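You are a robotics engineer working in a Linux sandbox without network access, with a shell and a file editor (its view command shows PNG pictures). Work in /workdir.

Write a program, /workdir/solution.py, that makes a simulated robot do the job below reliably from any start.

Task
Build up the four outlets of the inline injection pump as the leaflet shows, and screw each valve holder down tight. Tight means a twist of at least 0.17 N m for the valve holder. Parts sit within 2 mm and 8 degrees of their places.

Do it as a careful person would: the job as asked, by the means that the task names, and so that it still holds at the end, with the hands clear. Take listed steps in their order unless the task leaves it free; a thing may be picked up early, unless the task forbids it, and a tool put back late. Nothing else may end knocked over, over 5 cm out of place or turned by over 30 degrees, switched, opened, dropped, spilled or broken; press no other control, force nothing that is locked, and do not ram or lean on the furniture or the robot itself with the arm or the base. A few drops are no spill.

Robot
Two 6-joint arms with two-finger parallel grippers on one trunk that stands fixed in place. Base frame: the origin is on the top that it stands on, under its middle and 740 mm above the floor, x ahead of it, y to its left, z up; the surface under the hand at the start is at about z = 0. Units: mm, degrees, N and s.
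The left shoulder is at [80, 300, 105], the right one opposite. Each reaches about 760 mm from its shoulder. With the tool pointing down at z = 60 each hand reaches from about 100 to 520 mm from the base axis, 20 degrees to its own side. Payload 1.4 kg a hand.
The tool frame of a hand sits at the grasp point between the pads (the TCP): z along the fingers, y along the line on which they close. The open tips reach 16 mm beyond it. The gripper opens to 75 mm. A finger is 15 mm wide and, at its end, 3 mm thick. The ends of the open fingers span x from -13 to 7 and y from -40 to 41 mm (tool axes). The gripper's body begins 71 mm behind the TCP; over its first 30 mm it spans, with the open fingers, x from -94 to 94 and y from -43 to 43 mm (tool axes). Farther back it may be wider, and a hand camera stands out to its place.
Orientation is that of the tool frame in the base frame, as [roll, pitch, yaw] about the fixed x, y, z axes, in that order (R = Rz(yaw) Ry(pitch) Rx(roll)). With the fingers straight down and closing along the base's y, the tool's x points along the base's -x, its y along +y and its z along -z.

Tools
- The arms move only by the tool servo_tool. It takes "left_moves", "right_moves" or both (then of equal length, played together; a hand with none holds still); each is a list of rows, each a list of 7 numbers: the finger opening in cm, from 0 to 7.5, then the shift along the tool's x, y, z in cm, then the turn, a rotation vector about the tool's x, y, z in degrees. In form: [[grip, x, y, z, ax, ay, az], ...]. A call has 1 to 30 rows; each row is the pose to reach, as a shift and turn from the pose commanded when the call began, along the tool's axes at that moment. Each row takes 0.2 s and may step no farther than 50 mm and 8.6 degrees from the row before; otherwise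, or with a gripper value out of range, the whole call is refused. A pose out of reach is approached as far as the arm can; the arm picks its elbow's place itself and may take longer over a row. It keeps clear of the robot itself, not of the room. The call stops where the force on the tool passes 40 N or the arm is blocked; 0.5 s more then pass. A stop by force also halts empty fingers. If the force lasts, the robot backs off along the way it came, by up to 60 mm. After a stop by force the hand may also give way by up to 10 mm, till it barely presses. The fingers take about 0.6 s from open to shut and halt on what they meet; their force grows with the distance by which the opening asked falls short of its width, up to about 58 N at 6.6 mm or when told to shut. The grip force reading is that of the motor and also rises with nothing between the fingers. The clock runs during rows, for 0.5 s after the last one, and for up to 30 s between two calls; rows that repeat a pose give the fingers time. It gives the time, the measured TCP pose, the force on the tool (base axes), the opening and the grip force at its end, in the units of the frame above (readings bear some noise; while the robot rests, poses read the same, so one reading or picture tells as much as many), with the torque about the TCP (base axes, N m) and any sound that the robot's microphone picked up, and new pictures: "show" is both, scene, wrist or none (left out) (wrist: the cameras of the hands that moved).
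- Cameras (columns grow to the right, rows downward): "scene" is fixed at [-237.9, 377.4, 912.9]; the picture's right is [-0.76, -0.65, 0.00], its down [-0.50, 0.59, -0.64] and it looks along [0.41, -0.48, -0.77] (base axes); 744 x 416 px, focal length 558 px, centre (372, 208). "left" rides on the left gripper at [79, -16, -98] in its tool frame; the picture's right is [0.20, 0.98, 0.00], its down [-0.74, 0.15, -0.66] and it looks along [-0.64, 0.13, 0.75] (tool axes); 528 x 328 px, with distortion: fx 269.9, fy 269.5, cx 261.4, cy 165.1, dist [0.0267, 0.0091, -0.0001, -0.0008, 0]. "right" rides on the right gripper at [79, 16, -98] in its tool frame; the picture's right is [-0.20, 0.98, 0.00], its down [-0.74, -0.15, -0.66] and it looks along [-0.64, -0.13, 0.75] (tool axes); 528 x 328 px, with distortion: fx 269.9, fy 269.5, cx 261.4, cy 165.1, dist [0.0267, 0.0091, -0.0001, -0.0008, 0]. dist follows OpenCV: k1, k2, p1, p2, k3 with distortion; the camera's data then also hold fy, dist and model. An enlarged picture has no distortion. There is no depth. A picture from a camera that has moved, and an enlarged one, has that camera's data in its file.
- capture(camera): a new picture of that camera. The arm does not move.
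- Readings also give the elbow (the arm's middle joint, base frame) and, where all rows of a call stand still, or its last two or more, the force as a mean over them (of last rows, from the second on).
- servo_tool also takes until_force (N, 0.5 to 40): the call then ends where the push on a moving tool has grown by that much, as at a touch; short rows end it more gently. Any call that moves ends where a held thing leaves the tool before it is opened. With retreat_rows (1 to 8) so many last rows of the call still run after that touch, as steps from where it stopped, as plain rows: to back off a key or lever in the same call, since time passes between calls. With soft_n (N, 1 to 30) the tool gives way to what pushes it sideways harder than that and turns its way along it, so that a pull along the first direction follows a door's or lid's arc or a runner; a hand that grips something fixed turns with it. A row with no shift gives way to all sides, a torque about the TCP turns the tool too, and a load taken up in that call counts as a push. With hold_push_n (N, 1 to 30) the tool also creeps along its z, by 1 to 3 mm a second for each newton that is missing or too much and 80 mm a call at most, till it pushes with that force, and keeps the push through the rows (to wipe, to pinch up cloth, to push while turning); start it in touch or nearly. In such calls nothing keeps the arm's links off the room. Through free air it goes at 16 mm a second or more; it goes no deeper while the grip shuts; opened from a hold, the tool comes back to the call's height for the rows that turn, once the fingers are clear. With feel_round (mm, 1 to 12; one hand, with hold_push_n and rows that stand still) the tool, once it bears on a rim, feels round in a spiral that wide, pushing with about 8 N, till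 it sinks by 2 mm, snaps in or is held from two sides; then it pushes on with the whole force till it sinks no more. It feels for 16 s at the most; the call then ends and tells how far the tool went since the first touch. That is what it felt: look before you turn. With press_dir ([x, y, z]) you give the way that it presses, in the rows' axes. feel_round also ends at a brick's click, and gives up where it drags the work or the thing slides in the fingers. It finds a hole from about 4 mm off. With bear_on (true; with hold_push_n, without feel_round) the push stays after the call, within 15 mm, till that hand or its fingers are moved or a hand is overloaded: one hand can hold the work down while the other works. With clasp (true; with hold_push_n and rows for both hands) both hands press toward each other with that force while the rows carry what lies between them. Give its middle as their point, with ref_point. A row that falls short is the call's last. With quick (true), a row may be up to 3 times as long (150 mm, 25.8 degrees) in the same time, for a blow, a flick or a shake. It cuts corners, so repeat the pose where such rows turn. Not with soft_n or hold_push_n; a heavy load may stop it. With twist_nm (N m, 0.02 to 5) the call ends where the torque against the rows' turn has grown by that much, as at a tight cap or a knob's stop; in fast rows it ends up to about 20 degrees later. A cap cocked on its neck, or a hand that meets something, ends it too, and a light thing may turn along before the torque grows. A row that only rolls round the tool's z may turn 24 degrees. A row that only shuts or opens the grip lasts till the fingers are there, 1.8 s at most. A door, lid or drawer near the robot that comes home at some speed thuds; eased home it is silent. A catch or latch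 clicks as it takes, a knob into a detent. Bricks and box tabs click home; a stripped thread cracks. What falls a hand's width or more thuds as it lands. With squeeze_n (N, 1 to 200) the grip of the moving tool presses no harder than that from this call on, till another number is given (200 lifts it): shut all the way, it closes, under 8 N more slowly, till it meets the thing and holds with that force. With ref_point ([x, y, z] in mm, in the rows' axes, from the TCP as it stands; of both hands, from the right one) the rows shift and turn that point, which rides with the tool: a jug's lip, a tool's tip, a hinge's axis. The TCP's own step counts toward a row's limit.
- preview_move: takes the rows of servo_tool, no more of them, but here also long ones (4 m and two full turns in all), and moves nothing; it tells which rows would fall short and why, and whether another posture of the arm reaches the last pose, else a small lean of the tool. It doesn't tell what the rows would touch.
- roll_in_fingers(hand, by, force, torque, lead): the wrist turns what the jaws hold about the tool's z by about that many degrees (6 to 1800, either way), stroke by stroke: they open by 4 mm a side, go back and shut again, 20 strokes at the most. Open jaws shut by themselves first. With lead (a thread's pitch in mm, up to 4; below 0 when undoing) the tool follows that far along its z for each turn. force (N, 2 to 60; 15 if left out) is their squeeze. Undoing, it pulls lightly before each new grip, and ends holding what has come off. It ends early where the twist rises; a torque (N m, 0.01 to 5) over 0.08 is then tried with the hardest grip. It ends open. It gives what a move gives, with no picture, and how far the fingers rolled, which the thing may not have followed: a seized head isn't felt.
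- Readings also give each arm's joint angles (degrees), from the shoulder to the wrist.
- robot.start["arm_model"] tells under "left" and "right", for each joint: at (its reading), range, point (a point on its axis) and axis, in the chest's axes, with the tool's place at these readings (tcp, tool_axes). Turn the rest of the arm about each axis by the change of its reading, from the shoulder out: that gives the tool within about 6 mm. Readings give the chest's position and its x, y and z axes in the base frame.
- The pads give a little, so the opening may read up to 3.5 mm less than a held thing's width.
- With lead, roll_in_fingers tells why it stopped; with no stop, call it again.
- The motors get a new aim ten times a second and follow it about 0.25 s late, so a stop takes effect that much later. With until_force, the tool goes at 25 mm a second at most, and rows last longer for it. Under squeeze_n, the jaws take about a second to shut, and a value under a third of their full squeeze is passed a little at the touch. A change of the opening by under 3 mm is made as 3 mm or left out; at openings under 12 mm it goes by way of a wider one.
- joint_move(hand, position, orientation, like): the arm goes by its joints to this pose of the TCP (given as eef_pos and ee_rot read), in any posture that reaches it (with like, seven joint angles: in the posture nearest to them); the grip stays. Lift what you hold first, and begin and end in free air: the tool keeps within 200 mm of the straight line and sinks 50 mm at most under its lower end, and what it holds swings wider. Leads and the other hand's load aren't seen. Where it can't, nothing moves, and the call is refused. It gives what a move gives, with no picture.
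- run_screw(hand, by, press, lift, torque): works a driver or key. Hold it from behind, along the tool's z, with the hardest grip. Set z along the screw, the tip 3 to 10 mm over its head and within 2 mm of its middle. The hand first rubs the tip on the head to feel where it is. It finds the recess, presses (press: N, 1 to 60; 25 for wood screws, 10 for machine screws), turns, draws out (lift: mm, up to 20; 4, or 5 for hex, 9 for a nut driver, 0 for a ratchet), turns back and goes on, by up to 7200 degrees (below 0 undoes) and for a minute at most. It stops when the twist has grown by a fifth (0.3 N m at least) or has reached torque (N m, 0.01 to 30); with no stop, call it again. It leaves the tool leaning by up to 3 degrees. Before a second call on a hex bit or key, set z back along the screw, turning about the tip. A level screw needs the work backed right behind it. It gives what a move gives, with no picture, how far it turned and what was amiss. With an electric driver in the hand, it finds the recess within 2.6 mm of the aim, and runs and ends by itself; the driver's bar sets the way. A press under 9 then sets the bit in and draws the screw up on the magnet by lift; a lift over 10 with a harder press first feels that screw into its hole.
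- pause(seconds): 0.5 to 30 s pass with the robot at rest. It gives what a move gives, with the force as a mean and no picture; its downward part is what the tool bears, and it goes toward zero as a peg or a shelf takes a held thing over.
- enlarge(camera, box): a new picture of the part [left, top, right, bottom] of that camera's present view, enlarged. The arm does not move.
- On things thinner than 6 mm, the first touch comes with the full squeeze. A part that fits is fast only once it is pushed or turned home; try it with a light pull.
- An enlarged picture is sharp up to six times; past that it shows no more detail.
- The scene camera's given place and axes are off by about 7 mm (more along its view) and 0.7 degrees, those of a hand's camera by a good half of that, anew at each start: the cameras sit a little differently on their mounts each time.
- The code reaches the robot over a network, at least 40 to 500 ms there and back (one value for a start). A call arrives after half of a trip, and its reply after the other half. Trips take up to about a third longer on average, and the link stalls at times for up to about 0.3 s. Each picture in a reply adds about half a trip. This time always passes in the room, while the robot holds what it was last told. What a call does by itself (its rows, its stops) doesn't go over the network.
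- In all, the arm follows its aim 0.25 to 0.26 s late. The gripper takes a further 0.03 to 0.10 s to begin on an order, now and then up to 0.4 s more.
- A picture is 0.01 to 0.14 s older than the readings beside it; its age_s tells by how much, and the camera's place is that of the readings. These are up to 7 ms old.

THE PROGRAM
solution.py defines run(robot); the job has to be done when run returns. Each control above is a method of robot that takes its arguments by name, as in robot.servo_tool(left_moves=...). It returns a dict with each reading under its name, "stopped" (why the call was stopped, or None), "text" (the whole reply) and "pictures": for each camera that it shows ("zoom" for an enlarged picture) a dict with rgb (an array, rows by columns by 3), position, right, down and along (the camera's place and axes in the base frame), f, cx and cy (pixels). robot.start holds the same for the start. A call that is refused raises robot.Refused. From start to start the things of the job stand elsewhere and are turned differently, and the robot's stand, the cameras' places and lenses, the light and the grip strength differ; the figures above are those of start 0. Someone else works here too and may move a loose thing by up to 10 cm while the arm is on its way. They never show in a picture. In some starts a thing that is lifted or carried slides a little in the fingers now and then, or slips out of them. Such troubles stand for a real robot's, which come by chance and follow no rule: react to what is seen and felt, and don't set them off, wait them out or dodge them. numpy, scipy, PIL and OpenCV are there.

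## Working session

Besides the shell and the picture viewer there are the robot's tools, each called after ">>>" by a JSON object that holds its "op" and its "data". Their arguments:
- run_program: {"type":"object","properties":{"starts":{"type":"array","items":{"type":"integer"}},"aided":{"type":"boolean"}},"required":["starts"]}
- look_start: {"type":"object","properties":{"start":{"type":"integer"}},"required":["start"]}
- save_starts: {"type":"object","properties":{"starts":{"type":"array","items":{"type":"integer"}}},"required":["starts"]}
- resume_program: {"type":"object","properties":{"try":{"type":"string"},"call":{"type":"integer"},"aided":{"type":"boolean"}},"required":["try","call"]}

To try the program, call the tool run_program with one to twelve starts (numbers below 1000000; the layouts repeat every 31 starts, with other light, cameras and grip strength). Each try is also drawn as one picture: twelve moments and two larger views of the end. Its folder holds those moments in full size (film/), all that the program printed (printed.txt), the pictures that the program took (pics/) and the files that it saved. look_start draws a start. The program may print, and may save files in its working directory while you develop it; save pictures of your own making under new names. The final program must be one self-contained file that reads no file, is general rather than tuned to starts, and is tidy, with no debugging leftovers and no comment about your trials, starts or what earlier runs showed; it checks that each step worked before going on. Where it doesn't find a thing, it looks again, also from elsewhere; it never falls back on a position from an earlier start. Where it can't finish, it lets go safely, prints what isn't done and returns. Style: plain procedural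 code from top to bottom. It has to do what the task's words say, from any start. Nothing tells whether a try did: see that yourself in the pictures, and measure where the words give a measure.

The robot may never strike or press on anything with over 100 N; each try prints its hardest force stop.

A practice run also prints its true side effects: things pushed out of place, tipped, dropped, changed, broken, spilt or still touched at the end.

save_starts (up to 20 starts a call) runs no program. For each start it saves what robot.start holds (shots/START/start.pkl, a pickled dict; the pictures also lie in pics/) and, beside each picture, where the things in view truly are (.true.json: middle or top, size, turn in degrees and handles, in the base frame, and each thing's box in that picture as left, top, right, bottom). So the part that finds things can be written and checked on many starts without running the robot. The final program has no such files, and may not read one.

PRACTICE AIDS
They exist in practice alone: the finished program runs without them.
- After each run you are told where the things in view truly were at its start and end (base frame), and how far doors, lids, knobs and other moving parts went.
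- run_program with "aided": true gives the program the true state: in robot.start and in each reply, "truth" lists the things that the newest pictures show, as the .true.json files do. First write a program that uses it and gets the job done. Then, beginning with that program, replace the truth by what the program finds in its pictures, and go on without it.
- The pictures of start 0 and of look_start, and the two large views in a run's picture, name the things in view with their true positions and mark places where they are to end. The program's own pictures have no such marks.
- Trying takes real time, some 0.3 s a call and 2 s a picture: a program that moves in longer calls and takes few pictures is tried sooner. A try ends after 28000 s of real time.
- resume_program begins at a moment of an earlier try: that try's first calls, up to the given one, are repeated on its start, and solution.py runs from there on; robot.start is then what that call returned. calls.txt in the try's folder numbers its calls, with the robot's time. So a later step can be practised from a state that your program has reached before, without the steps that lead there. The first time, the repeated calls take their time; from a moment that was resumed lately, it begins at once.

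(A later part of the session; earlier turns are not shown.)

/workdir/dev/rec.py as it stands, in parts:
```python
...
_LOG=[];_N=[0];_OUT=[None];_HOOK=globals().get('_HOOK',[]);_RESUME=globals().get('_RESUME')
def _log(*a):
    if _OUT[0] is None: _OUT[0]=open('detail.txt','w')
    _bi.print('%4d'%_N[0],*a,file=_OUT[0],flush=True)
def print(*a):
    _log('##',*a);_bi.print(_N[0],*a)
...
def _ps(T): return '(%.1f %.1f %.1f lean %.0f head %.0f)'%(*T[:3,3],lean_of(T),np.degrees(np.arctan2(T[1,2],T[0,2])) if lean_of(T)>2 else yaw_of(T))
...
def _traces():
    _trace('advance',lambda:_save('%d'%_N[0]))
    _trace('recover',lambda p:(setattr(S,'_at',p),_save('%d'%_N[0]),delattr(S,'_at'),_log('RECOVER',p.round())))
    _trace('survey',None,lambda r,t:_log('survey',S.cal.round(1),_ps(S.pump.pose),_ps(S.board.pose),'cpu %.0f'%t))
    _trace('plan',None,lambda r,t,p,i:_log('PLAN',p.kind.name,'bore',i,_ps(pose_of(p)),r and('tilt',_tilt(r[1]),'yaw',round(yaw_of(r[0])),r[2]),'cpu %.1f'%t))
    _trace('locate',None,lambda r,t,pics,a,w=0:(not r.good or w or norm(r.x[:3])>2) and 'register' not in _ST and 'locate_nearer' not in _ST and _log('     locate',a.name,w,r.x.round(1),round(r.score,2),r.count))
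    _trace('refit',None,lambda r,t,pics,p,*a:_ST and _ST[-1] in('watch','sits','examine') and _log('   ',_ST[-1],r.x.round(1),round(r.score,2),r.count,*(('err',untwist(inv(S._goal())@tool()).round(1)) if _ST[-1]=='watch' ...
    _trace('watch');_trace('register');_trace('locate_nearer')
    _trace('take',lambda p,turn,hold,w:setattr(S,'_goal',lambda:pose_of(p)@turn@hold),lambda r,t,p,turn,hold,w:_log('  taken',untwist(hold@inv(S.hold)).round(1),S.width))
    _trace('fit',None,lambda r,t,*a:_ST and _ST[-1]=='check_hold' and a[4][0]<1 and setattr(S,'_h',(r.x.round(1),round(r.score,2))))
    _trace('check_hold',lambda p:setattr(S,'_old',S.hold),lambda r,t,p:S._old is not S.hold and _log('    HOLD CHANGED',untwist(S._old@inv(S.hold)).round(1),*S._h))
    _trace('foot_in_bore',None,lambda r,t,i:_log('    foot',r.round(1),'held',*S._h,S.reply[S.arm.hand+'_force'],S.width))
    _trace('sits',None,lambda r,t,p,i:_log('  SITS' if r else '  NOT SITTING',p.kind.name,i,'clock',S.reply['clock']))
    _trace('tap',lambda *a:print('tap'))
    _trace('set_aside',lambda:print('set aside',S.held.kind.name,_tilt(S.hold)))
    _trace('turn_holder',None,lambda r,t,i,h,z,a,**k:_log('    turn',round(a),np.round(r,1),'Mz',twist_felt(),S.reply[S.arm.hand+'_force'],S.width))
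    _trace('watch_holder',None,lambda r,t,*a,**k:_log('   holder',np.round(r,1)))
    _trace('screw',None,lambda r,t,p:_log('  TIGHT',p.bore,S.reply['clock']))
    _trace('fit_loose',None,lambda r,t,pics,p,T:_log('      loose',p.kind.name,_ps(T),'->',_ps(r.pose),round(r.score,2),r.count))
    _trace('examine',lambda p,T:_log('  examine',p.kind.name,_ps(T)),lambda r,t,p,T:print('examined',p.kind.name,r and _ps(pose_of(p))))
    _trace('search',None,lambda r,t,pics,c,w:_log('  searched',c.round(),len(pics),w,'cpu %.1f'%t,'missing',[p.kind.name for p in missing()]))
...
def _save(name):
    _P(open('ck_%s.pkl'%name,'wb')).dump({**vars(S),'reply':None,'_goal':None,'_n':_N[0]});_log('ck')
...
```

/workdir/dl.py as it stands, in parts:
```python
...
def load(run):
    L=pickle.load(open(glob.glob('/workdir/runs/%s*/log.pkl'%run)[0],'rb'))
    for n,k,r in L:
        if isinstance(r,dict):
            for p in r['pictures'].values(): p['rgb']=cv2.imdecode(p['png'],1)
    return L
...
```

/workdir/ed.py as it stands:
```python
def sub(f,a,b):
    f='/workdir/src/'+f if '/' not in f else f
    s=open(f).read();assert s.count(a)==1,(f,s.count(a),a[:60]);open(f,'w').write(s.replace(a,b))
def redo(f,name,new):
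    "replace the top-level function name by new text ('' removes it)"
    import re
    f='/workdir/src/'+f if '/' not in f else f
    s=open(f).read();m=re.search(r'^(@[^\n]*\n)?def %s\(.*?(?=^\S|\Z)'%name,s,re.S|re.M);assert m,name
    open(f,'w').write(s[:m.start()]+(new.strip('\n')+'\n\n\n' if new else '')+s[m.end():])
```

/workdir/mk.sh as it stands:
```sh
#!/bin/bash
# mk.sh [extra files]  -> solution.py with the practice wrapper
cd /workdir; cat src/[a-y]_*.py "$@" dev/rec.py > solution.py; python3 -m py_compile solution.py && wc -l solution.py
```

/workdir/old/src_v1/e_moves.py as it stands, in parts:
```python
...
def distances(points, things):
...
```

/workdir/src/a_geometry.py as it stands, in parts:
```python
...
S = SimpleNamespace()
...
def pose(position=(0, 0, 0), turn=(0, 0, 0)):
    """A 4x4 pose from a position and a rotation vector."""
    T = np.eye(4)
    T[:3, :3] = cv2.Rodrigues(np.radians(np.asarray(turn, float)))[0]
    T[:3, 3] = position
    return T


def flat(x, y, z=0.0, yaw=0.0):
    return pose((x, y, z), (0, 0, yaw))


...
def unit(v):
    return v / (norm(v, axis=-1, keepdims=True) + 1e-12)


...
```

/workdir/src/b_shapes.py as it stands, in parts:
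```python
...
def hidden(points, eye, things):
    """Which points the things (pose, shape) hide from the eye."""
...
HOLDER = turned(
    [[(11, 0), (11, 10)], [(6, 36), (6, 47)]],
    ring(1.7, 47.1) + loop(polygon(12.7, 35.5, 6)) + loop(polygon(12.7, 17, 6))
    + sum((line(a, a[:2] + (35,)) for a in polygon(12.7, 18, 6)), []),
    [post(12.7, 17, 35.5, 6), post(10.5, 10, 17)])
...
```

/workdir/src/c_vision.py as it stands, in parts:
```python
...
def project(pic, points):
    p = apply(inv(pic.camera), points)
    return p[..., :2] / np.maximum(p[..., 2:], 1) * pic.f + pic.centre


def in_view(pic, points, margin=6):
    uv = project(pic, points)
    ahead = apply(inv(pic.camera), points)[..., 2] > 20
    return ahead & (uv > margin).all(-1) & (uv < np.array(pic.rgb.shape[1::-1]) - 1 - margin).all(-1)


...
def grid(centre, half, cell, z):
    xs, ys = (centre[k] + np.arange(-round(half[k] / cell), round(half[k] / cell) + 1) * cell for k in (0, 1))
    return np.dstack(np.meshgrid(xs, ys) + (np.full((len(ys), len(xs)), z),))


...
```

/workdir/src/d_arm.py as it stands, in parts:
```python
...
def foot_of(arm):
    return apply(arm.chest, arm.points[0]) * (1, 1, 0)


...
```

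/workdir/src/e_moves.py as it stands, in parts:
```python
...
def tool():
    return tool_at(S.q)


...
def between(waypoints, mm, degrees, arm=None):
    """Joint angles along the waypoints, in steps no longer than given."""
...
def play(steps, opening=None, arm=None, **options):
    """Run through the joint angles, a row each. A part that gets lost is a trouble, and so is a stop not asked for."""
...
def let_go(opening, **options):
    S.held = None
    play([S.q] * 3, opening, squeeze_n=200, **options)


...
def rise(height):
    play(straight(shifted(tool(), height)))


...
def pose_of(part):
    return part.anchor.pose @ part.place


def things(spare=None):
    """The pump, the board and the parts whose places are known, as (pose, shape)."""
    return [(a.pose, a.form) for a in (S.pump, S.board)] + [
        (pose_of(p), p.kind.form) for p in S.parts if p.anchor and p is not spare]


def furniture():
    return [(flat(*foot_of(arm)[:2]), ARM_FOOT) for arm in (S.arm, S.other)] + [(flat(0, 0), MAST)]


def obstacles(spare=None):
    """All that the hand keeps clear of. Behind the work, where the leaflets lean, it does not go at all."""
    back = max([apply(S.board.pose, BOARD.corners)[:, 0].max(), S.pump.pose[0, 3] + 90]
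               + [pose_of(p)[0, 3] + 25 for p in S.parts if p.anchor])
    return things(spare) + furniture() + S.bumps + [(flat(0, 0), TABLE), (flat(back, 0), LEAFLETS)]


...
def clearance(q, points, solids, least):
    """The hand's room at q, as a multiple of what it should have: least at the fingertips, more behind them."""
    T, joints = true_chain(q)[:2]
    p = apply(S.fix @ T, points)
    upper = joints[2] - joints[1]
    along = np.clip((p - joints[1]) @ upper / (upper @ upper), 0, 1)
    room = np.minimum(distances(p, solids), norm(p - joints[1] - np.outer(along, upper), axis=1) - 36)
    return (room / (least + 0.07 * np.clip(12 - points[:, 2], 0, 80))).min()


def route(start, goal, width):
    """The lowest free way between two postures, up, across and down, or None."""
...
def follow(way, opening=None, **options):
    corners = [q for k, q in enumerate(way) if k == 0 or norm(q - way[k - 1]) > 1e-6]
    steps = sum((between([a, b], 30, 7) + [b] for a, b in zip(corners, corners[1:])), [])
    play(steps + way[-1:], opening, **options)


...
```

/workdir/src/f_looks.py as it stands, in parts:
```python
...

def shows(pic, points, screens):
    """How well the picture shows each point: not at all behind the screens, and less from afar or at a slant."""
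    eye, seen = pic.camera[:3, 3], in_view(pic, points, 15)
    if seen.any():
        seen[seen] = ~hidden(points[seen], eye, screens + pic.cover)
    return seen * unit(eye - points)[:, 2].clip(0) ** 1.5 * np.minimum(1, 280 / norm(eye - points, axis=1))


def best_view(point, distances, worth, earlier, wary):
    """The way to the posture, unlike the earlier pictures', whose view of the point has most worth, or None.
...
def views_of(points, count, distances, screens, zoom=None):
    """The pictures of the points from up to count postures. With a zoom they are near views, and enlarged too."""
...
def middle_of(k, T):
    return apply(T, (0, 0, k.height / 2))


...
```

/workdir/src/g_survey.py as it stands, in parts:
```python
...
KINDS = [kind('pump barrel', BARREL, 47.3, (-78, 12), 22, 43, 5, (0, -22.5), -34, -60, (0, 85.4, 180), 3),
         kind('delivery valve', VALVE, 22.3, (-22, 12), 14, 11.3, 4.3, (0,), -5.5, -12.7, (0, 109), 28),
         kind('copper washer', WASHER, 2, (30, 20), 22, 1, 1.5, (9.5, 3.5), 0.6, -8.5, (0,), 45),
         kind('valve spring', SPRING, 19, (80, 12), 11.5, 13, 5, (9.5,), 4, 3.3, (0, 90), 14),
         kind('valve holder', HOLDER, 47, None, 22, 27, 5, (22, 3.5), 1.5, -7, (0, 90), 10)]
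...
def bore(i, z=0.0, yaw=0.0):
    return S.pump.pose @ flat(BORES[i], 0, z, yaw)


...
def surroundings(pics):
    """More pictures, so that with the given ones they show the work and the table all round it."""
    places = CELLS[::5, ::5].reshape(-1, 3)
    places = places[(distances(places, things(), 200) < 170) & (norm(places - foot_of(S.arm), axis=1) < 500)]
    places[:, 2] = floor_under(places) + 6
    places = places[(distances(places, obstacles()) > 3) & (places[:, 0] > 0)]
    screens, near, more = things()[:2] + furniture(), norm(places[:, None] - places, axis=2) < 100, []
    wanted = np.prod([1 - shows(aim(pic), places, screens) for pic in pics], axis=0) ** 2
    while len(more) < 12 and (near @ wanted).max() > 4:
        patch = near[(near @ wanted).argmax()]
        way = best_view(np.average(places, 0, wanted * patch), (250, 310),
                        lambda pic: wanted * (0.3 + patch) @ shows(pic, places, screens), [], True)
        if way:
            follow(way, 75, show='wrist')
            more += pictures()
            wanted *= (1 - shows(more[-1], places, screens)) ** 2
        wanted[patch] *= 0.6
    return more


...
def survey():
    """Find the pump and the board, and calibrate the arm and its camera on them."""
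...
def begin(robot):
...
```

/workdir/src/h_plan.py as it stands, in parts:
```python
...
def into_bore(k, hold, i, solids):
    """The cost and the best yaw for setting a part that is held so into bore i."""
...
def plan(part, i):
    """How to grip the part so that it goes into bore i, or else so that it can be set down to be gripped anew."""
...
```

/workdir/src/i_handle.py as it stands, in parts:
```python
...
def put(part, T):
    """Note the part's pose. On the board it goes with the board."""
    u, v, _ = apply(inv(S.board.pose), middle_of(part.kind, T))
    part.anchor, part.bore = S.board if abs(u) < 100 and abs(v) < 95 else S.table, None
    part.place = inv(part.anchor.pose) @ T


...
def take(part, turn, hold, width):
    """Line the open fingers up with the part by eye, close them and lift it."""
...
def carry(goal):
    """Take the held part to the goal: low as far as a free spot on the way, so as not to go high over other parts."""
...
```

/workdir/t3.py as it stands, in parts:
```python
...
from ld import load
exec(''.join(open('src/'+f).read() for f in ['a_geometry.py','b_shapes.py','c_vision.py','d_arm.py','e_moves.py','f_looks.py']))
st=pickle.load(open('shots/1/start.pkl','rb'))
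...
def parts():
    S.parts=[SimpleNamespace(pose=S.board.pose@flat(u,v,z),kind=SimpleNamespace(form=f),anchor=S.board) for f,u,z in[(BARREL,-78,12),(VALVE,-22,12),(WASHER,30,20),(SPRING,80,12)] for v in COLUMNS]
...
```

View /tmp/m2.png

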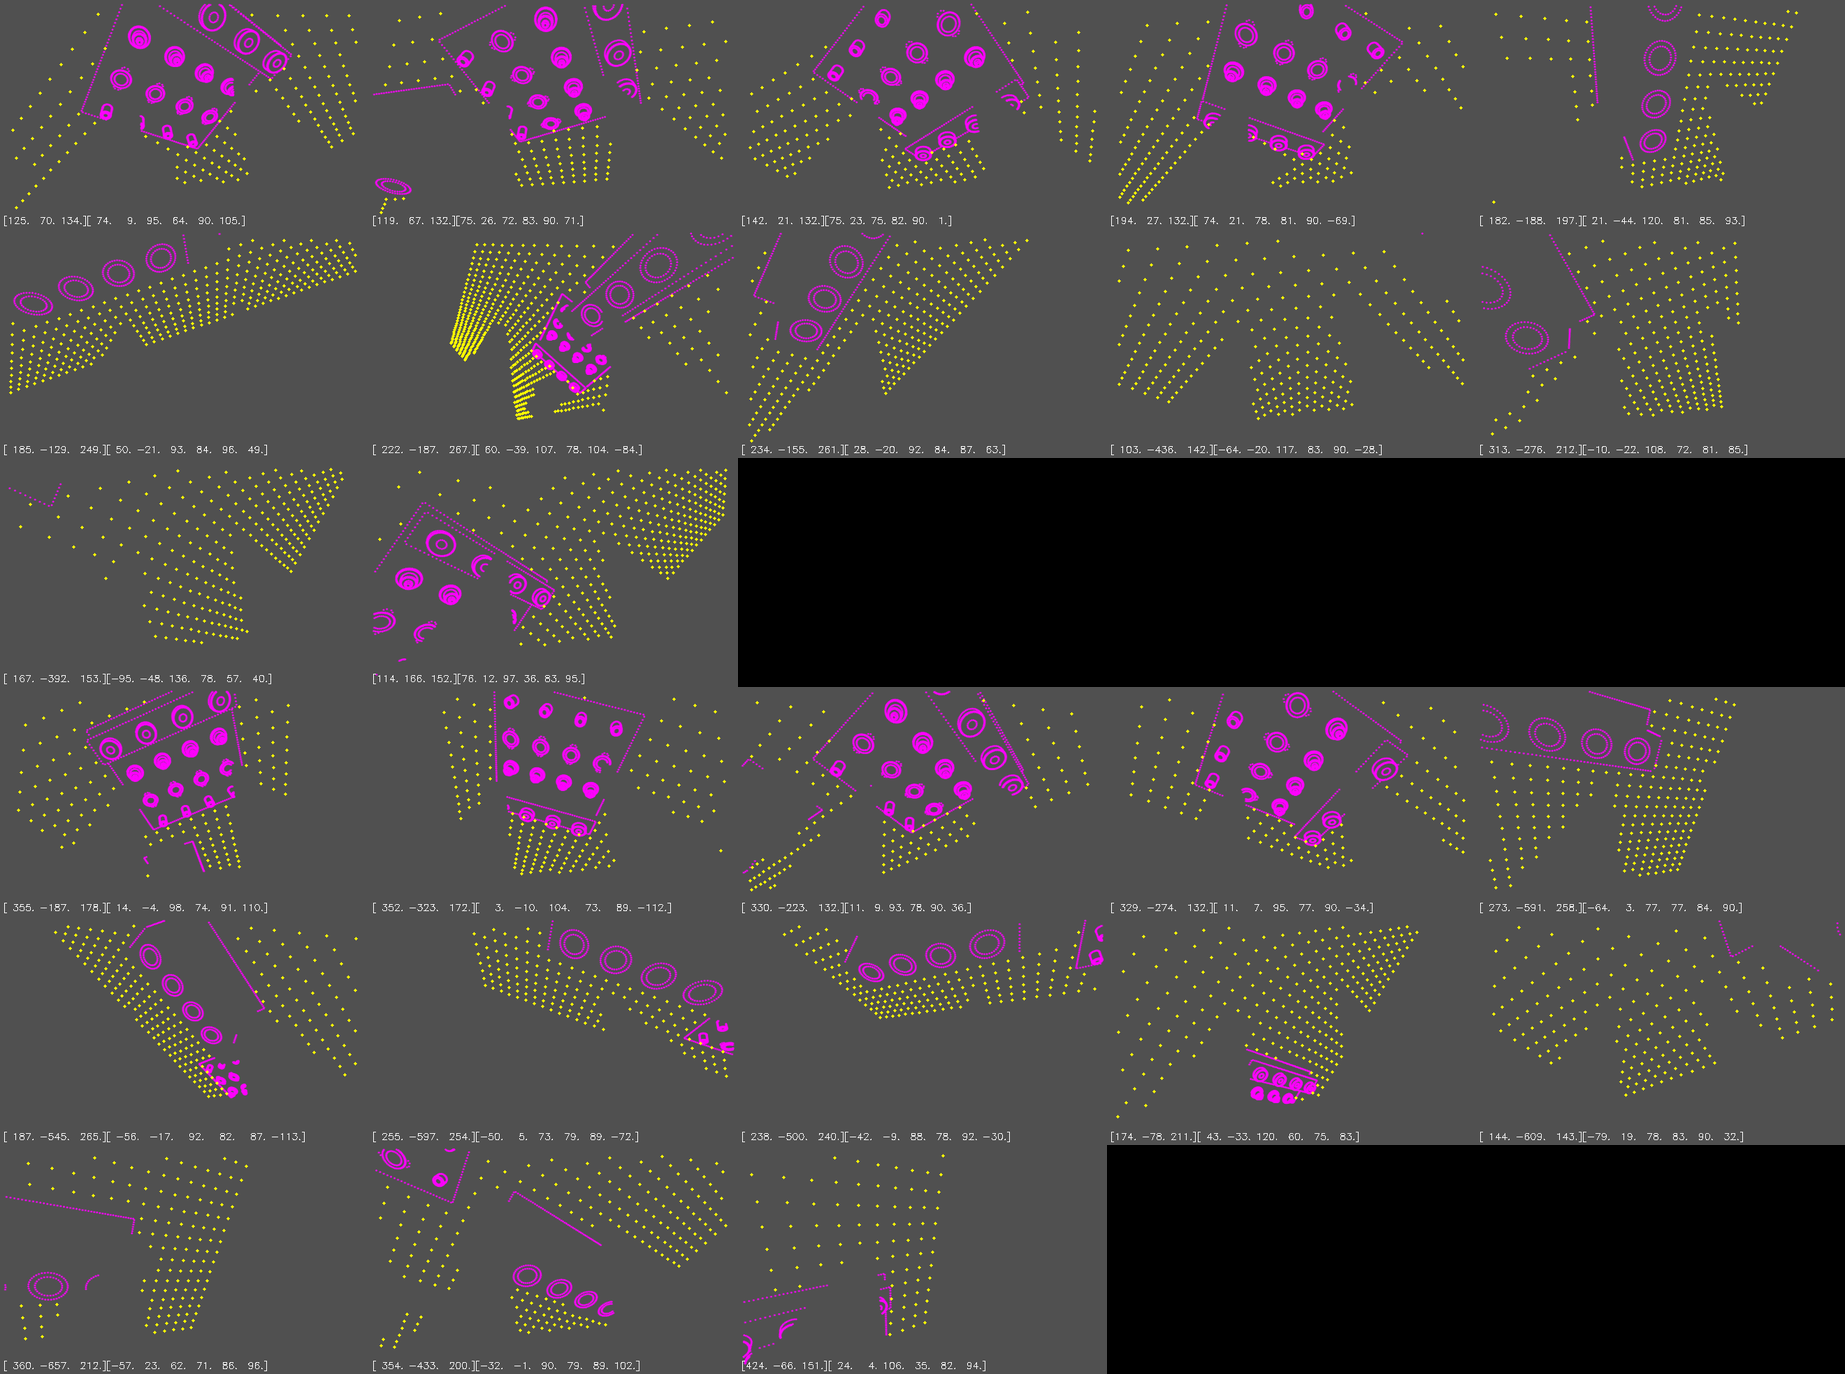

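```bash
cd /workdir; python3 - <<'E'
from ed import *
redo('f_looks.py','shows','''
def shows(pic, points, screens):
    """How well the picture shows each point: not behind the screens, and less at its rim, from afar or at a slant."""
    eye, seen = pic.camera[:3, 3], in_view(pic, points)
    if seen.any():
        seen[seen] = ~hidden(points[seen], eye, screens + pic.cover)
    inside = (pic.centre - np.abs(project(pic, points) - pic.centre)).min(1).clip(0, 45) / 45
    return seen * inside * unit(eye - points)[:, 2].clip(0) ** 1.5 * np.minimum(1, 280 / norm(eye - points, axis=1))
''')
sub('g_survey.py','for pic in pics], axis=0) ** 2','for pic in pics], axis=0)')
sub('g_survey.py','wanted *= (1 - shows(more[-1], places, screens)) ** 2\n        wanted[patch] *= 0.6','wanted *= 1 - shows(more[-1], places, screens)\n        wanted[patch] *= 0.7')
sub('g_survey.py','(near @ wanted).max() > 4','(near @ wanted).max() > 5')
sub('e_moves.py','''    return (room / (least + 0.07 * np.clip(12 - points[:, 2], 0, 80))).min()''','''    forearm = distances(np.linspace(joints[2], joints[4], 12), solids) - 32
    return min((room / (least + 0.07 * np.clip(12 - points[:, 2], 0, 80))).min(), forearm.min() / 10)''')
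E
cat > dev/d1.py <<'E'
# data run: survey, then parts let go on the way, the reference views again, close views of what lies about
def _lying(rs):
    out={}
    for r in rs:
        for t in r.get('truth',[]):
            for k in KINDS:
                if t['name'].startswith(k.name) and 'middle' in t: out[(k.name,tuple(np.round(t['middle'])))]=(k,np.array(t['middle']),t)
    return list(out.values())
def run(robot):
    begin(robot);survey();_save('s');print('views',len(S.before),'sightings',len(S.sightings),_N[0])
    hs=[m for k,m,t in _lying([r for _,_,r in _LOG if isinstance(r,dict)]) if k.form is HOLDER];print(hs)
    for p,m in zip(S.parts[16:],hs): put(p,flat(m[0],m[1]))
    rng=np.random.default_rng(int(abs(S.pump.pose[0,3])))
    for rnd,kinds in enumerate([(0,1,2,3),(2,3,1,0)]):
        for n in kinds:
            k=KINDS[n]
            try:
                part=min([p for p in S.parts if p.kind is k and p.anchor],key=lambda p:rng.random());i=int(rng.integers(4))
                S.fix=np.eye(4);take(part,*plan(part,i));yaw=into_bore(k,S.hold,i,obstacles())[1]
                ways=[];old=globals()['follow'];globals()['follow']=lambda w,*a,**kk:ways.append(w)
                try: carry(bore(i,k.gates[0]+7,yaw)@S.hold)
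                finally: globals()['follow']=old
                w=ways[0];steps=between([q for j,q in enumerate(w) if j==0 or norm(q-w[j-1])>1e-6],30,7)
                play(steps[:int(rng.uniform(.1,.95)*len(steps))+1]);print('let go',k.name,_ps(tool()));let_go(60);rise(30)
            except RuntimeError as e:
                print('trouble',e);let_go(50);rise(40)
        c0=_N[0]
        for b in S.before:
            S.fix=np.eye(4);w=route(S.q,b.q,75)
            if w: follow(w,75,show='wrist');_log('REVISIT',rnd,[x is b for x in S.before].index(True),(S.q-b.q).round(2))
        _save('r%d'%rnd)
        for k,m,t in _lying([r for _,_,r in _LOG[c0+1:]]):
            if min([norm(middle_of(p.kind,pose_of(p))-m) for p in S.parts if p.anchor and p.kind is k]+[99])>16:
                _log('ASTRAY',rnd,k.name,m,t)
                if norm(m-foot_of(S.arm))<520 and m[2]>-5:
                    for v in views_of(m+grid((0,0),(12,12),12,0).reshape(-1,3),2,(165,200),things()+furniture(),2.6): pass
                    _log('CLOSE',rnd,k.name)
E
./mk.sh dev/d1.py; python3 -c "
import json;d=json.load(open('/workdir/shots/3/pics/000_scene.true.json'));print(str(d)[:1200])"
```

```text
1878 solution.py
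{'time_s': 0.0, 'things': [{'name': 'delivery valve', 'centre': [197.0, -245.0, 23.0], 'size': [22.0, 22.0, 22.0], 'yaw': -102.0, 'tilt': 0, 'foot_top_z': [12.0, 34.0], 'box': [329, 225, 341, 237]}, {'name': 'copper washer', 'centre': [186.0, -296.0, 21.0], 'size': [22.0, 21.0, 2.0], 'yaw': -102.0, 'tilt': 0, 'foot_top_z': [20.0, 22.0], 'box': [341, 244, 352, 253]}, {'name': 'valve spring', 'centre': [176.0, -344.0, 22.0], 'size': [12.0, 12.0, 19.0], 'yaw': -102.0, 'tilt': 0, 'foot_top_z': [12.0, 31.0], 'box': [355, 262, 362, 273]}, {'name': 'pump barrel', 'centre': [253.0, -199.0, 36.0], 'size': [22.0, 22.0, 47.0], 'yaw': -102.0, 'tilt': 0, 'foot_top_z': [12.0, 59.0], 'box': [337, 187, 348, 199]}, {'name': 'delivery valve', 'centre': [241.0, -254.0, 23.0], 'size': [22.0, 22.0, 22.0], 'yaw': -102.0, 'tilt': 0, 'foot_top_z': [12.0, 34.0], 'box': [350, 217, 361, 229]}, {'name': 'copper washer', 'centre': [230.0, -305.0, 21.0], 'size': [22.0, 21.0, 2.0], 'yaw': -102.0, 'tilt': 0, 'foot_top_z': [20.0, 22.0], 'box': [362, 235, 373, 245]}, {'name': 'valve spring', 'centre': [220.0, -354.0, 22.0], 'size': [12.0, 12.0, 19.0], 'yaw': -102.0, 'tilt': 0, 'foot_top_z': [12.0, 31.0], 'box': [37
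```

```bash
cd /workdir; sed -i "s/'middle'/'centre'/g; s/for t in r.get('truth',\[\]):/for t in (lambda x:x.get('things',[]) if isinstance(x,dict) else x)(r.get('truth') or []):/" dev/d1.py; sed -i "s/_trace('locate',None,lambda r,t,pics,a,w=0:(not r.good or w or norm(r.x\[:3\])>2) and 'register' not in _ST/_trace('measure');_trace('locate',None,lambda r,t,pics,a,w=0:(not r.good or w or norm(r.x[:3])>2) and 'register' not in _ST and ('measure' not in _ST or w<4 and r.count>150)/" dev/rec.py; ./mk.sh dev/d1.py
```

```text
1878 solution.py
```

>>> {"op": "run_program", "data": {"starts": [0,6], "aided": true}}

```text
start 0: the program ran to its end; ended at 792 s after 307 calls; force stops 0; side effects: none; picture: runs/020_start0/film.png
truly, at the start (base frame, mm): pump barrel middle [93.0, 124.0, 36.0], turned -75.0 degrees; delivery valve middle [107.0, 70.0, 23.0], turned -75.0 degrees; copper washer middle [121.0, 20.0, 21.0], turned -75.0 degrees; valve spring middle [134.0, -28.0, 22.0], turned -75.0 degrees; pump barrel middle [136.0, 136.0, 36.0], turned -75.0 degrees; delivery valve middle [151.0, 82.0, 23.0], turned -75.0 degrees; copper washer middle [165.0, 32.0, 21.0], turned -75.0 degrees; valve spring middle [178.0, -16.0, 22.0], turned -75.0 degrees; pump barrel middle [180.0, 148.0, 36.0], turned -75.0 degrees; delivery valve middle [194.0, 94.0, 23.0], turned -75.0 degrees; copper washer middle [208.0, 44.0, 21.0], turned -75.0 degrees; valve spring middle [221.0, -5.0, 22.0], turned -75.0 degrees; pump barrel middle [223.0, 160.0, 36.0], turned -75.0 degrees; delivery valve middle [238.0, 106.0, 23.0], turned -75.0 degrees; copper washer middle [251.0, 55.0, 21.0], turned -75.0 degrees; valve spring middle [264.0, 7.0, 22.0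], turned -75.0 degrees
truly, at the end (base frame, mm): pump barrel middle [93.0, 124.0, 36.0], turned -75.0 degrees; delivery valve middle [107.0, 70.0, 23.0], turned -75.0 degrees; copper washer middle [121.0, 20.0, 21.0], turned -69.0 degrees; valve spring middle [134.0, -28.0, 22.0], turned -75.0 degrees; pump barrel middle [142.0, -5.0, 36.0], turned -80.0 degrees; delivery valve middle [91.0, -33.0, 8.0], turned 33.0 degrees; copper washer middle [209.0, -164.0, 126.0], turned -116.0 degrees; valve spring middle [225.0, -164.0, 109.0], turned -41.0 degrees; pump barrel middle [180.0, 149.0, 36.0], turned -75.0 degrees; delivery valve middle [194.0, 94.0, 23.0], turned -75.0 degrees; copper washer middle [208.0, 44.0, 21.0], turned -75.0 degrees; valve spring middle [221.0, -5.0, 22.0], turned -75.0 degrees; pump barrel middle [223.0, 160.0, 36.0], turned -75.0 degrees; delivery valve middle [170.0, -51.0, 8.0], turned 81.0 degrees; copper washer middle [251.0, 56.0, 21.0], turned -75.0 degrees; valve spring middle [215.0, -206.0, 135.0], turned -176.0 degrees
18 views 12 sightings 11 18
18 []
29 let go pump barrel (155.7 150.8 86.8 lean 168 head 73)
46 let go delivery valve (135.9 -96.8 220.8 lean 166 head 68)
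61 let go copper washer (192.9 -157.9 162.9 lean 180 head 95)
74 let go valve spring (198.1 -201.4 168.4 lean 180 head 2)
175 trouble a copper washer has slipped out of the fingers
188 let go valve spring (190.4 -161.4 166.6 lean 180 head 34)
203 let go delivery valve (147.3 -85.4 162.0 lean 179 head 82)
216 let go pump barrel (120.9 -2.0 150.9 lean 171 head 70)
307 clock 791.6 pics 241 real s 985 cpu 107

start 6: the program ran to its end; ended at 601 s after 221 calls; force stops 0; side effects: none; picture: runs/020_start6/film.png
truly, at the start (base frame, mm): pump barrel middle [266.0, -202.0, 36.0], turned -98.0 degrees; delivery valve middle [258.0, -258.0, 23.0], turned -98.0 degrees; copper washer middle [251.0, -309.0, 21.0], turned -98.0 degrees; valve spring middle [244.0, -359.0, 22.0], turned -98.0 degrees; pump barrel middle [310.0, -208.0, 36.0], turned -98.0 degrees; delivery valve middle [302.0, -264.0, 23.0], turned -98.0 degrees; copper washer middle [295.0, -315.0, 21.0], turned -98.0 degrees; pump barrel middle [355.0, -215.0, 36.0], turned -98.0 degrees; delivery valve middle [347.0, -270.0, 23.0], turned -98.0 degrees; copper washer middle [340.0, -322.0, 21.0], turned -98.0 degrees; valve spring middle [333.0, -371.0, 22.0], turned -98.0 degrees; pump barrel middle [399.0, -221.0, 36.0], turned -98.0 degrees; delivery valve middle [392.0, -276.0, 23.0], turned -98.0 degrees; copper washer middle [384.0, -328.0, 21.0], turned -98.0 degrees; valve spring middle [377.0, -377.0, 22.0], turned -98.0 degrees; valve holder middle [126.0, -482.0, 24.0], turned -60.0 degrees
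truly, at the end (base frame, mm): pump barrel middle [266.0, -202.0, 36.0], turned -98.0 degrees; copper washer middle [251.0, -309.0, 21.0], turned -98.0 degrees; valve spring middle [225.0, -363.0, 18.0], turned -75.0 degrees; copper washer middle [290.0, -287.0, 13.0], turned -116.0 degrees; pump barrel middle [369.0, -277.0, 22.0], turned -12.0 degrees; delivery valve middle [339.0, -262.0, 23.0], turned -98.0 degrees; pump barrel middle [399.0, -221.0, 36.0], turned -98.0 degrees; delivery valve middle [393.0, -277.0, 23.0], turned -98.0 degrees; valve holder middle [126.0, -482.0, 24.0], turned -60.0 degrees; valve holder middle [173.0, -504.0, 24.0], turned -77.0 degrees; valve holder middle [143.0, -544.0, 24.0], turned -91.0 degrees; valve holder middle [111.0, -596.0, 24.0], turned -78.0 degrees; filter lid middle [325.0, 190.0, 29.0], turned -90.0 degrees; yellow filter element middle [225.0, 190.0, 25.0], turned -90.0 degrees; element spring middle [180.0, 125.0, 8.0], turned -90.0 degrees; fuel filter leaflet middle [594.0, 60.0, 133.0], turned -90.0 degrees
24 views 14 sightings 10 24
24 [array([ 126., -482.,   24.]), array([ 173., -504.,   24.]), array([ 143., -544.,   24.])]
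35 let go pump barrel (340.2 -494.5 213.3 lean 166 head -24)
48 let go delivery valve (324.9 -430.0 162.7 lean 178 head -10)
62 trouble a copper washer has slipped out of the fingers
75 let go valve spring (231.4 -356.3 159.1 lean 179 head -13)
129 let go copper washer (332.7 -416.0 144.7 lean 179 head -27)
136 trouble a valve spring is not where it was
149 let go delivery valve (287.1 -330.9 192.0 lean 173 head -6)
162 let go pump barrel (340.7 -294.7 206.5 lean 169 head 4)
221 clock 600.3 pics 167 real s 678 cpu 69
```

```bash
cd /workdir; for s in 0 6; do grep -v "locate\|REVISIT\|watch\|ck$" runs/020_start$s/detail.txt | cut -c1-230 | head -60; done; grep REVISIT runs/020_start6/detail.txt | head -5; grep locate runs/020_start0/detail.txt | cut -c1-120 | head -30
```

```text
  18 survey [ 0.6 -0.1  0.   2.7 -1.7  1.9 -0.   0.1  0.2  0.5  1.1  0.  -0.4 -0.3 -0.3 -0.2 -0.5  0.2 -0.9 -0.2 -0.4] (208.9 -184.1 125.9 lean 0 head -89) (156.1 72.7 -0.2 lean 0 head -73) cpu 34
  18 ## views 12 sightings 11 18
  18 ## []
  18 PLAN pump barrel bore 3 (155.5 153.9 11.8 lean 0 head -73) ('tilt', 12, 'yaw', 150, 22) cpu 3.4
  28   taken [ 1.1  0.1  1.6  0.1 -0.5 -0.8] 21.3
  29 ## let go pump barrel (155.7 150.8 86.8 lean 168 head 73)
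  31 PLAN delivery valve bore 3 (214.6 113.0 11.8 lean 0 head -73) ('tilt', 0, 'yaw', 130, 14) cpu 0.5
  45   taken [-1.5 -0.  -2.   0.   0.4 -0.2] 12.6
  46 ## let go delivery valve (135.9 -96.8 220.8 lean 166 head 68)
  47    [sound] ['heard: thud']
  48 PLAN copper washer bore 2 (143.0 37.6 19.8 lean 0 head -73) ('tilt', 0, 'yaw', 150, 22) cpu 0.5
  60   taken [ 0.2 -0.   0.2 -0.2 -0.3 -0.3] 20.2
  61 ## let go copper washer (192.9 -157.9 162.9 lean 180 head 95)
  63 PLAN valve spring bore 2 (243.5 15.2 11.8 lean 0 head -73) ('tilt', 0, 'yaw', -170, 11.5) cpu 0.4
  73   taken [ 0.1 -0.3 -0.   0.1  0.  -0.3] 10.6
  74 ## let go valve spring (198.1 -201.4 168.4 lean 180 head 2)
  86 ASTRAY 0 pump barrel [ 93. 124.  36.] {'name': 'pump barrel', 'centre': [93.0, 124.0, 36.0], 'size': [22.0, 22.0, 47.0], 'yaw': -75.0, 'tilt': 0, 'foot_top_z': [12.0, 59.0]}
  90 CLOSE 0 pump barrel
  90 ASTRAY 0 delivery valve [107.  70.  23.] {'name': 'delivery valve', 'centre': [107.0, 70.0, 23.0], 'size': [22.0, 22.0, 22.0], 'yaw': -75.0, 'tilt': 0, 'foot_top_z': [12.0, 34.0]}
  94 CLOSE 0 delivery valve
  94 ASTRAY 0 copper washer [121.  20.  21.] {'name': 'copper washer', 'centre': [121.0, 20.0, 21.0], 'size': [22.0, 21.0, 2.0], 'yaw': -75.0, 'tilt': 0, 'foot_top_z': [20.0, 22.0]}
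  98 CLOSE 0 copper washer
  98 ASTRAY 0 valve spring [134. -28.  22.] {'name': 'valve spring', 'centre': [134.0, -28.0, 22.0], 'size': [12.0, 12.0, 19.0], 'yaw': -75.0, 'tilt': 0, 'foot_top_z': [12.0, 31.0]}
 103 CLOSE 0 valve spring
 103 ASTRAY 0 pump barrel [136. 136.  36.] {'name': 'pump barrel', 'centre': [136.0, 136.0, 36.0], 'size': [22.0, 22.0, 47.0], 'yaw': -75.0, 'tilt': 0, 'foot_top_z': [12.0, 59.0]}
 108 CLOSE 0 pump barrel
 108 ASTRAY 0 delivery valve [151.  82.  23.] {'name': 'delivery valve', 'centre': [151.0, 82.0, 23.0], 'size': [22.0, 22.0, 22.0], 'yaw': -75.0, 'tilt': 0, 'foot_top_z': [12.0, 34.0]}
 114 CLOSE 0 delivery valve
 114 ASTRAY 0 copper washer [ 210. -164.  126.] {'name': 'copper washer', 'centre': [210.0, -164.0, 126.0], 'size': [22.0, 21.0, 2.0], 'yaw': -116.0, 'tilt': 0, 'foot_top_z': [125.0, 127.0]}
 120 CLOSE 0 copper washer
 120 ASTRAY 0 valve spring [178. -16.  22.] {'name': 'valve spring', 'centre': [178.0, -16.0, 22.0], 'size': [12.0, 12.0, 19.0], 'yaw': -75.0, 'tilt': 0, 'foot_top_z': [12.0, 31.0]}
 124 CLOSE 0 valve spring
 124 ASTRAY 0 pump barrel [180. 149.  36.] {'name': 'pump barrel', 'centre': [180.0, 149.0, 36.0], 'size': [22.0, 22.0, 47.0], 'yaw': -75.0, 'tilt': 0, 'foot_top_z': [12.0, 59.0]}
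 129 CLOSE 0 pump barrel
 129 ASTRAY 0 delivery valve [194.  94.  23.] {'name': 'delivery valve', 'centre': [194.0, 94.0, 23.0], 'size': [22.0, 22.0, 22.0], 'yaw': -75.0, 'tilt': 0, 'foot_top_z': [12.0, 34.0]}
 135 CLOSE 0 delivery valve
 135 ASTRAY 0 copper washer [208.  44.  21.] {'name': 'copper washer', 'centre': [208.0, 44.0, 21.0], 'size': [22.0, 21.0, 2.0], 'yaw': -75.0, 'tilt': 0, 'foot_top_z': [20.0, 22.0]}
 140 CLOSE 0 copper washer
 140 ASTRAY 0 valve spring [221.  -5.  22.] {'name': 'valve spring', 'centre': [221.0, -5.0, 22.0], 'size': [12.0, 12.0, 19.0], 'yaw': -75.0, 'tilt': 0, 'foot_top_z': [12.0, 31.0]}
 145 CLOSE 0 valve spring
 145 ASTRAY 0 pump barrel [223. 160.  36.] {'name': 'pump barrel', 'centre': [223.0, 160.0, 36.0], 'size': [22.0, 22.0, 47.0], 'yaw': -75.0, 'tilt': 0, 'foot_top_z': [12.0, 59.0]}
 150 CLOSE 0 pump barrel
 150 ASTRAY 0 delivery valve [170. -51.   8.] {'name': 'delivery valve', 'centre': [170.0, -51.0, 8.0], 'size': [22.0, 22.0, 22.0], 'yaw': 81.0, 'tilt': 110, 'foot_top_z': [-8.0, 24.0]}
 154 CLOSE 0 delivery valve
 154 ASTRAY 0 copper washer [251.  56.  21.] {'name': 'copper washer', 'centre': [251.0, 56.0, 21.0], 'size': [22.0, 21.0, 2.0], 'yaw': -75.0, 'tilt': 0, 'foot_top_z': [20.0, 22.0]}
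 158 CLOSE 0 copper washer
 158 ASTRAY 0 valve spring [ 215. -206.  135.] {'name': 'valve spring', 'centre': [215.0, -206.0, 135.0], 'size': [12.0, 12.0, 19.0], 'yaw': -176.0, 'tilt': 0, 'foot_top_z': [125.0, 144.0]}
 163 CLOSE 0 valve spring
 163 PLAN copper washer bore 1 (99.9 24.8 19.8 lean 0 head -73) ('tilt', 0, 'yaw', 150, 22) cpu 0.5
 175    [stopped: stopped in row 2 (right hand): the held thing left the tool; the commanded pose is now the measured one]
 175 ## trouble a copper washer has slipped out of the fingers
 177 PLAN valve spring bore 3 (157.3 -10.4 11.8 lean 0 head -73) ('tilt', 0, 'yaw', 170, 11.5) cpu 0.3
 187   taken [ 1.2 -0.1  0.8  0.1 -0.2  0.3] 10.6
 188 ## let go valve spring (190.4 -161.4 166.6 lean 180 head 34)
 190 PLAN delivery valve bore 0 (128.3 87.4 11.8 lean 0 head -73) ('tilt', 0, 'yaw', 130, 14) cpu 0.6
 202   taken [-0.7 -0.1 -0.9 -0.2  0.3 -0.1] 12.6
 203 ## let go delivery valve (147.3 -85.4 162.0 lean 179 head 82)
 204    [sound] ['heard: thud']
 205 PLAN pump barrel bore 3 (112.4 141.1 11.8 lean 0 head -73) ('tilt', 8, 'yaw', 150, 22) cpu 1.9
 215   taken [ 0.8 -0.3  0.4 -0.5 -0.2 -0.4] 21.0
  24 survey [ 1.1  0.3  0.5  1.7  0.5 -0.3 -0.   0.   0.1  0.7 -0.3  0.  -0.7  0.1  0.1  0.1 -0.7 -0.1 -0.8 -0.1 -0.7] (268.9 -537.8 126.1 lean 0 head -89) (310.2 -284.3 -0.3 lean 0 head -97) cpu 30
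  24 ## views 14 sightings 10 24
  24 ## [array([ 126., -482.,   24.]), array([ 173., -504.,   24.]), array([ 143., -544.,   24.])]
  24 PLAN pump barrel bore 3 (297.4 -204.1 11.7 lean 0 head -97) ('tilt', 12, 'yaw', 120, 22) cpu 2.6
  34   taken [-0.4  0.1 -0.   0.1  0.  -2.4] 21.0
  35 ## let go pump barrel (340.2 -494.5 213.3 lean 166 head -24)
  36    [sound] ['heard: thud']
  37 PLAN delivery valve bore 3 (290.6 -259.7 11.7 lean 0 head -97) ('tilt', 0, 'yaw', 110, 14) cpu 0.5
  47   taken [ 0.1 -0.   0.3 -0.1  0.3 -0.1] 12.6
  48 ## let go delivery valve (324.9 -430.0 162.7 lean 178 head -10)
  49    [sound] ['heard: thud']
  50 PLAN copper washer bore 1 (284.2 -311.3 19.7 lean 0 head -97) ('tilt', 0, 'yaw', 140, 22) cpu 0.4
  62    [stopped: stopped in row 2 (right hand): the held thing left the tool; the commanded pose is now the measured one]
  62 ## trouble a copper washer has slipped out of the fingers
  64 PLAN valve spring bore 1 (233.4 -355.4 11.7 lean 0 head -97) ('tilt', 0, 'yaw', 180, 11.5) cpu 0.2
  74   taken [ 0.6  0.  -0.4 -0.1 -0.  -0.1] 10.8
  75 ## let go valve spring (231.4 -356.3 159.1 lean 179 head -13)
  76    [sound] ['heard: thud']
  96 ASTRAY 0 valve spring [ 225. -363.   18.] {'name': 'valve spring', 'centre': [225.0, -363.0, 18.0], 'size': [12.0, 12.0, 19.0], 'yaw': -75.0, 'tilt': 90, 'foot_top_z': [10.0, 25.0]}
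 100 CLOSE 0 valve spring
 100 ASTRAY 0 pump barrel [ 363. -540.   10.] {'name': 'pump barrel', 'centre': [363.0, -540.0, 10.0], 'size': [22.0, 22.0, 47.0], 'yaw': -158.0, 'tilt': 85, 'foot_top_z': [-6.0, 26.0]}
 104 CLOSE 0 pump barrel
 104 ASTRAY 0 delivery valve [ 465. -443.   11.] {'name': 'delivery valve', 'centre': [465.0, -443.0, 11.0], 'size': [22.0, 22.0, 22.0], 'yaw': -96.0, 'tilt': 0, 'foot_top_z': [0.0, 22.0]}
 109 CLOSE 0 delivery valve
 109 ASTRAY 0 copper washer [ 295. -315.   21.] {'name': 'copper washer', 'centre': [295.0, -315.0, 21.0], 'size': [22.0, 21.0, 2.0], 'yaw': -102.0, 'tilt': 0, 'foot_top_z': [20.0, 22.0]}
 113 CLOSE 0 copper washer
 113 ASTRAY 0 valve holder [ 111. -596.   24.] {'name': 'valve holder', 'centre': [111.0, -596.0, 24.0], 'size': [22.0, 25.0, 47.0], 'yaw': -78.0, 'tilt': 0, 'foot_top_z': [0.0, 47.0]}
 118 CLOSE 0 valve holder
 118 PLAN copper washer bore 2 (328.9 -316.8 19.7 lean 0 head -97) ('tilt', 0, 'yaw', 140, 22) cpu 0.5
 128   taken [0.3 0.  0.2 0.1 0.  0.1] 19.9
 129 ## let go copper washer (332.7 -416.0 144.7 lean 179 head -27)
 130    [sound] ['heard: thud']
 131 PLAN valve spring bore 3 (278.1 -360.9 11.7 lean 0 head -97) ('tilt', -8, 'yaw', 170, 11.5) cpu 1.2
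 136 ## trouble a valve spring is not where it was
 138 PLAN delivery valve bore 2 (245.9 -254.2 11.7 lean 0 head -97) ('tilt', 0, 'yaw', 110, 14) cpu 0.6
 148   taken [-1.   0.1 -0.4  0.3  0.1  0.1] 12.6
 149 ## let go delivery valve (287.1 -330.9 192.0 lean 173 head -6)
 150    [sound] ['heard: thud']
 151 PLAN pump barrel bore 0 (342.1 -209.6 11.7 lean 0 head -97) ('tilt', 8, 'yaw', 110, 22) cpu 2.2
 161   taken [-0.1  0.   0.4 -0.1 -0.  -6. ] 21.0
 162 ## let go pump barrel (340.7 -294.7 206.5 lean 169 head 4)
 163    [sound] ['heard: thud']
 183 ASTRAY 1 delivery valve [ 313. -385.   20.] {'name': 'delivery valve', 'centre': [313.0, -385.0, 20.0], 'size': [22.0, 22.0, 22.0], 'yaw': 169.0, 'tilt': 110, 'foot_top_z': [2.0, 38.0]}
 187 CLOSE 1 delivery valve
 187 ASTRAY 1 valve spring [ 225. -363.   18.] {'name': 'valve spring', 'centre': [225.0, -363.0, 18.0], 'size': [12.0, 12.0, 19.0], 'yaw': -75.0, 'tilt': 90, 'foot_top_z': [10.0, 25.0]}
 191 CLOSE 1 valve spring
 191 ASTRAY 1 pump barrel [ 363. -540.   10.] {'name': 'pump barrel', 'centre': [363.0, -540.0, 10.0], 'size': [22.0, 22.0, 47.0], 'yaw': -158.0, 'tilt': 85, 'foot_top_z': [-6.0, 26.0]}
 195 CLOSE 1 pump barrel
 195 ASTRAY 1 delivery valve [ 465. -443.   11.] {'name': 'delivery valve', 'centre': [465.0, -443.0, 11.0], 'size': [22.0, 22.0, 22.0], 'yaw': -96.0, 'tilt': 0, 'foot_top_z': [0.0, 22.0]}
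 199 CLOSE 1 delivery valve
 199 ASTRAY 1 copper washer [ 290. -287.   13.] {'name': 'copper washer', 'centre': [290.0, -287.0, 13.0], 'size': [22.0, 21.0, 2.0], 'yaw': -116.0, 'tilt': 0, 'foot_top_z': [12.0, 14.0]}
 203 CLOSE 1 copper washer
 203 ASTRAY 1 valve spring [ 288. -365.   22.] {'name': 'valve spring', 'centre': [288.0, -365.0, 22.0], 'size': [12.0, 12.0, 19.0], 'yaw': -98.0, 'tilt': 0, 'foot_top_z': [12.0, 31.0]}
 207 CLOSE 1 valve spring
 207 ASTRAY 1 pump barrel [ 354. -302.   36.] {'name': 'pump barrel', 'centre': [354.0, -302.0, 36.0], 'size': [22.0, 22.0, 47.0], 'yaw': -101.0, 'tilt': 0, 'foot_top_z': [12.0, 59.0]}
 212 CLOSE 1 pump barrel
 212 ASTRAY 1 copper washer [ 342. -421.    1.] {'name': 'copper washer', 'centre': [342.0, -421.0, 1.0], 'size': [22.0, 21.0, 2.0], 'yaw': -111.0, 'tilt': 0, 'foot_top_z': [0.0, 2.0]}
 216 CLOSE 1 copper washer
 216 ASTRAY 1 valve holder [ 111. -596.   24.] {'name': 'valve holder', 'centre': [111.0, -596.0, 24.0], 'size': [22.0, 25.0, 47.0], 'yaw': -78.0, 'tilt': 0, 'foot_top_z': [0.0, 47.0]}
 221 CLOSE 1 valve holder
  78 REVISIT 0 0 [-0.09  0.2  -0.46  0.48 -0.01 -0.2 ]
  80 REVISIT 0 1 [ 0.4  -0.1   0.2  -0.35  0.23  0.96]
  81 REVISIT 0 2 [-0.08 -0.33  0.28 -0.2  -0.17 -0.88]
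  82 REVISIT 0 3 [-0.08  0.14 -0.14  0.16 -0.15 -0.18]
  83 REVISIT 0 4 [ 0.47 -0.16 -0.15  0.15  0.55  0.3 ]
  14      locate parts board 2 [-0.5 -0.1  0.  -0.1 -0.1  0.2] 0.83 2126
  14      locate parts board 2 [-0.3  0.2 -0.4  0.2 -0.4 -0.2] 0.83 2191
  14      locate parts board 2 [-0.   0.2 -0.4 -0.3  0.  -0.2] 0.8 2098
  14      locate parts board 2 [ 0.4 -0.3 -0.1 -0.1 -0.1  0.1] 0.8 2133
  14      locate pump 2 [-1.9  1.8  1.5  1.1 -0.1  0.3] 0.85 305
  14      locate pump 2 [ 0.4 -0.9 -1.3 -0.1 -0.6 -0.1] 0.9 340
  14      locate pump 2 [-0.3 -0.7 -0.7  0.1  0.2 -0.3] 0.89 401
  14      locate parts board 2 [-0.4  0.9  0.1  0.2  0.1  0. ] 0.65 1954
  14      locate pump 2 [-0.9  0.3  0.5  0.  -0.   0.4] 0.76 312
  18      locate pump 3 [-1.7  1.2 -1.   0.7  0.3  0.1] 0.83 260
  18      locate parts board 3 [-0.5  2.9 -2.   0.4  0.3  0.3] 0.56 733
  18      locate parts board 3 [-1.2  1.1  2.   0.3 -0.3  0. ] 0.77 2064
  20      locate parts board 0 [ 0.3 -2.1  1.8 -0.3  0.1  0.2] 0.86 1262
  33      locate parts board 0 [ 0.1  0.5  2.  -0.2  0.2  0. ] 0.86 1252
```

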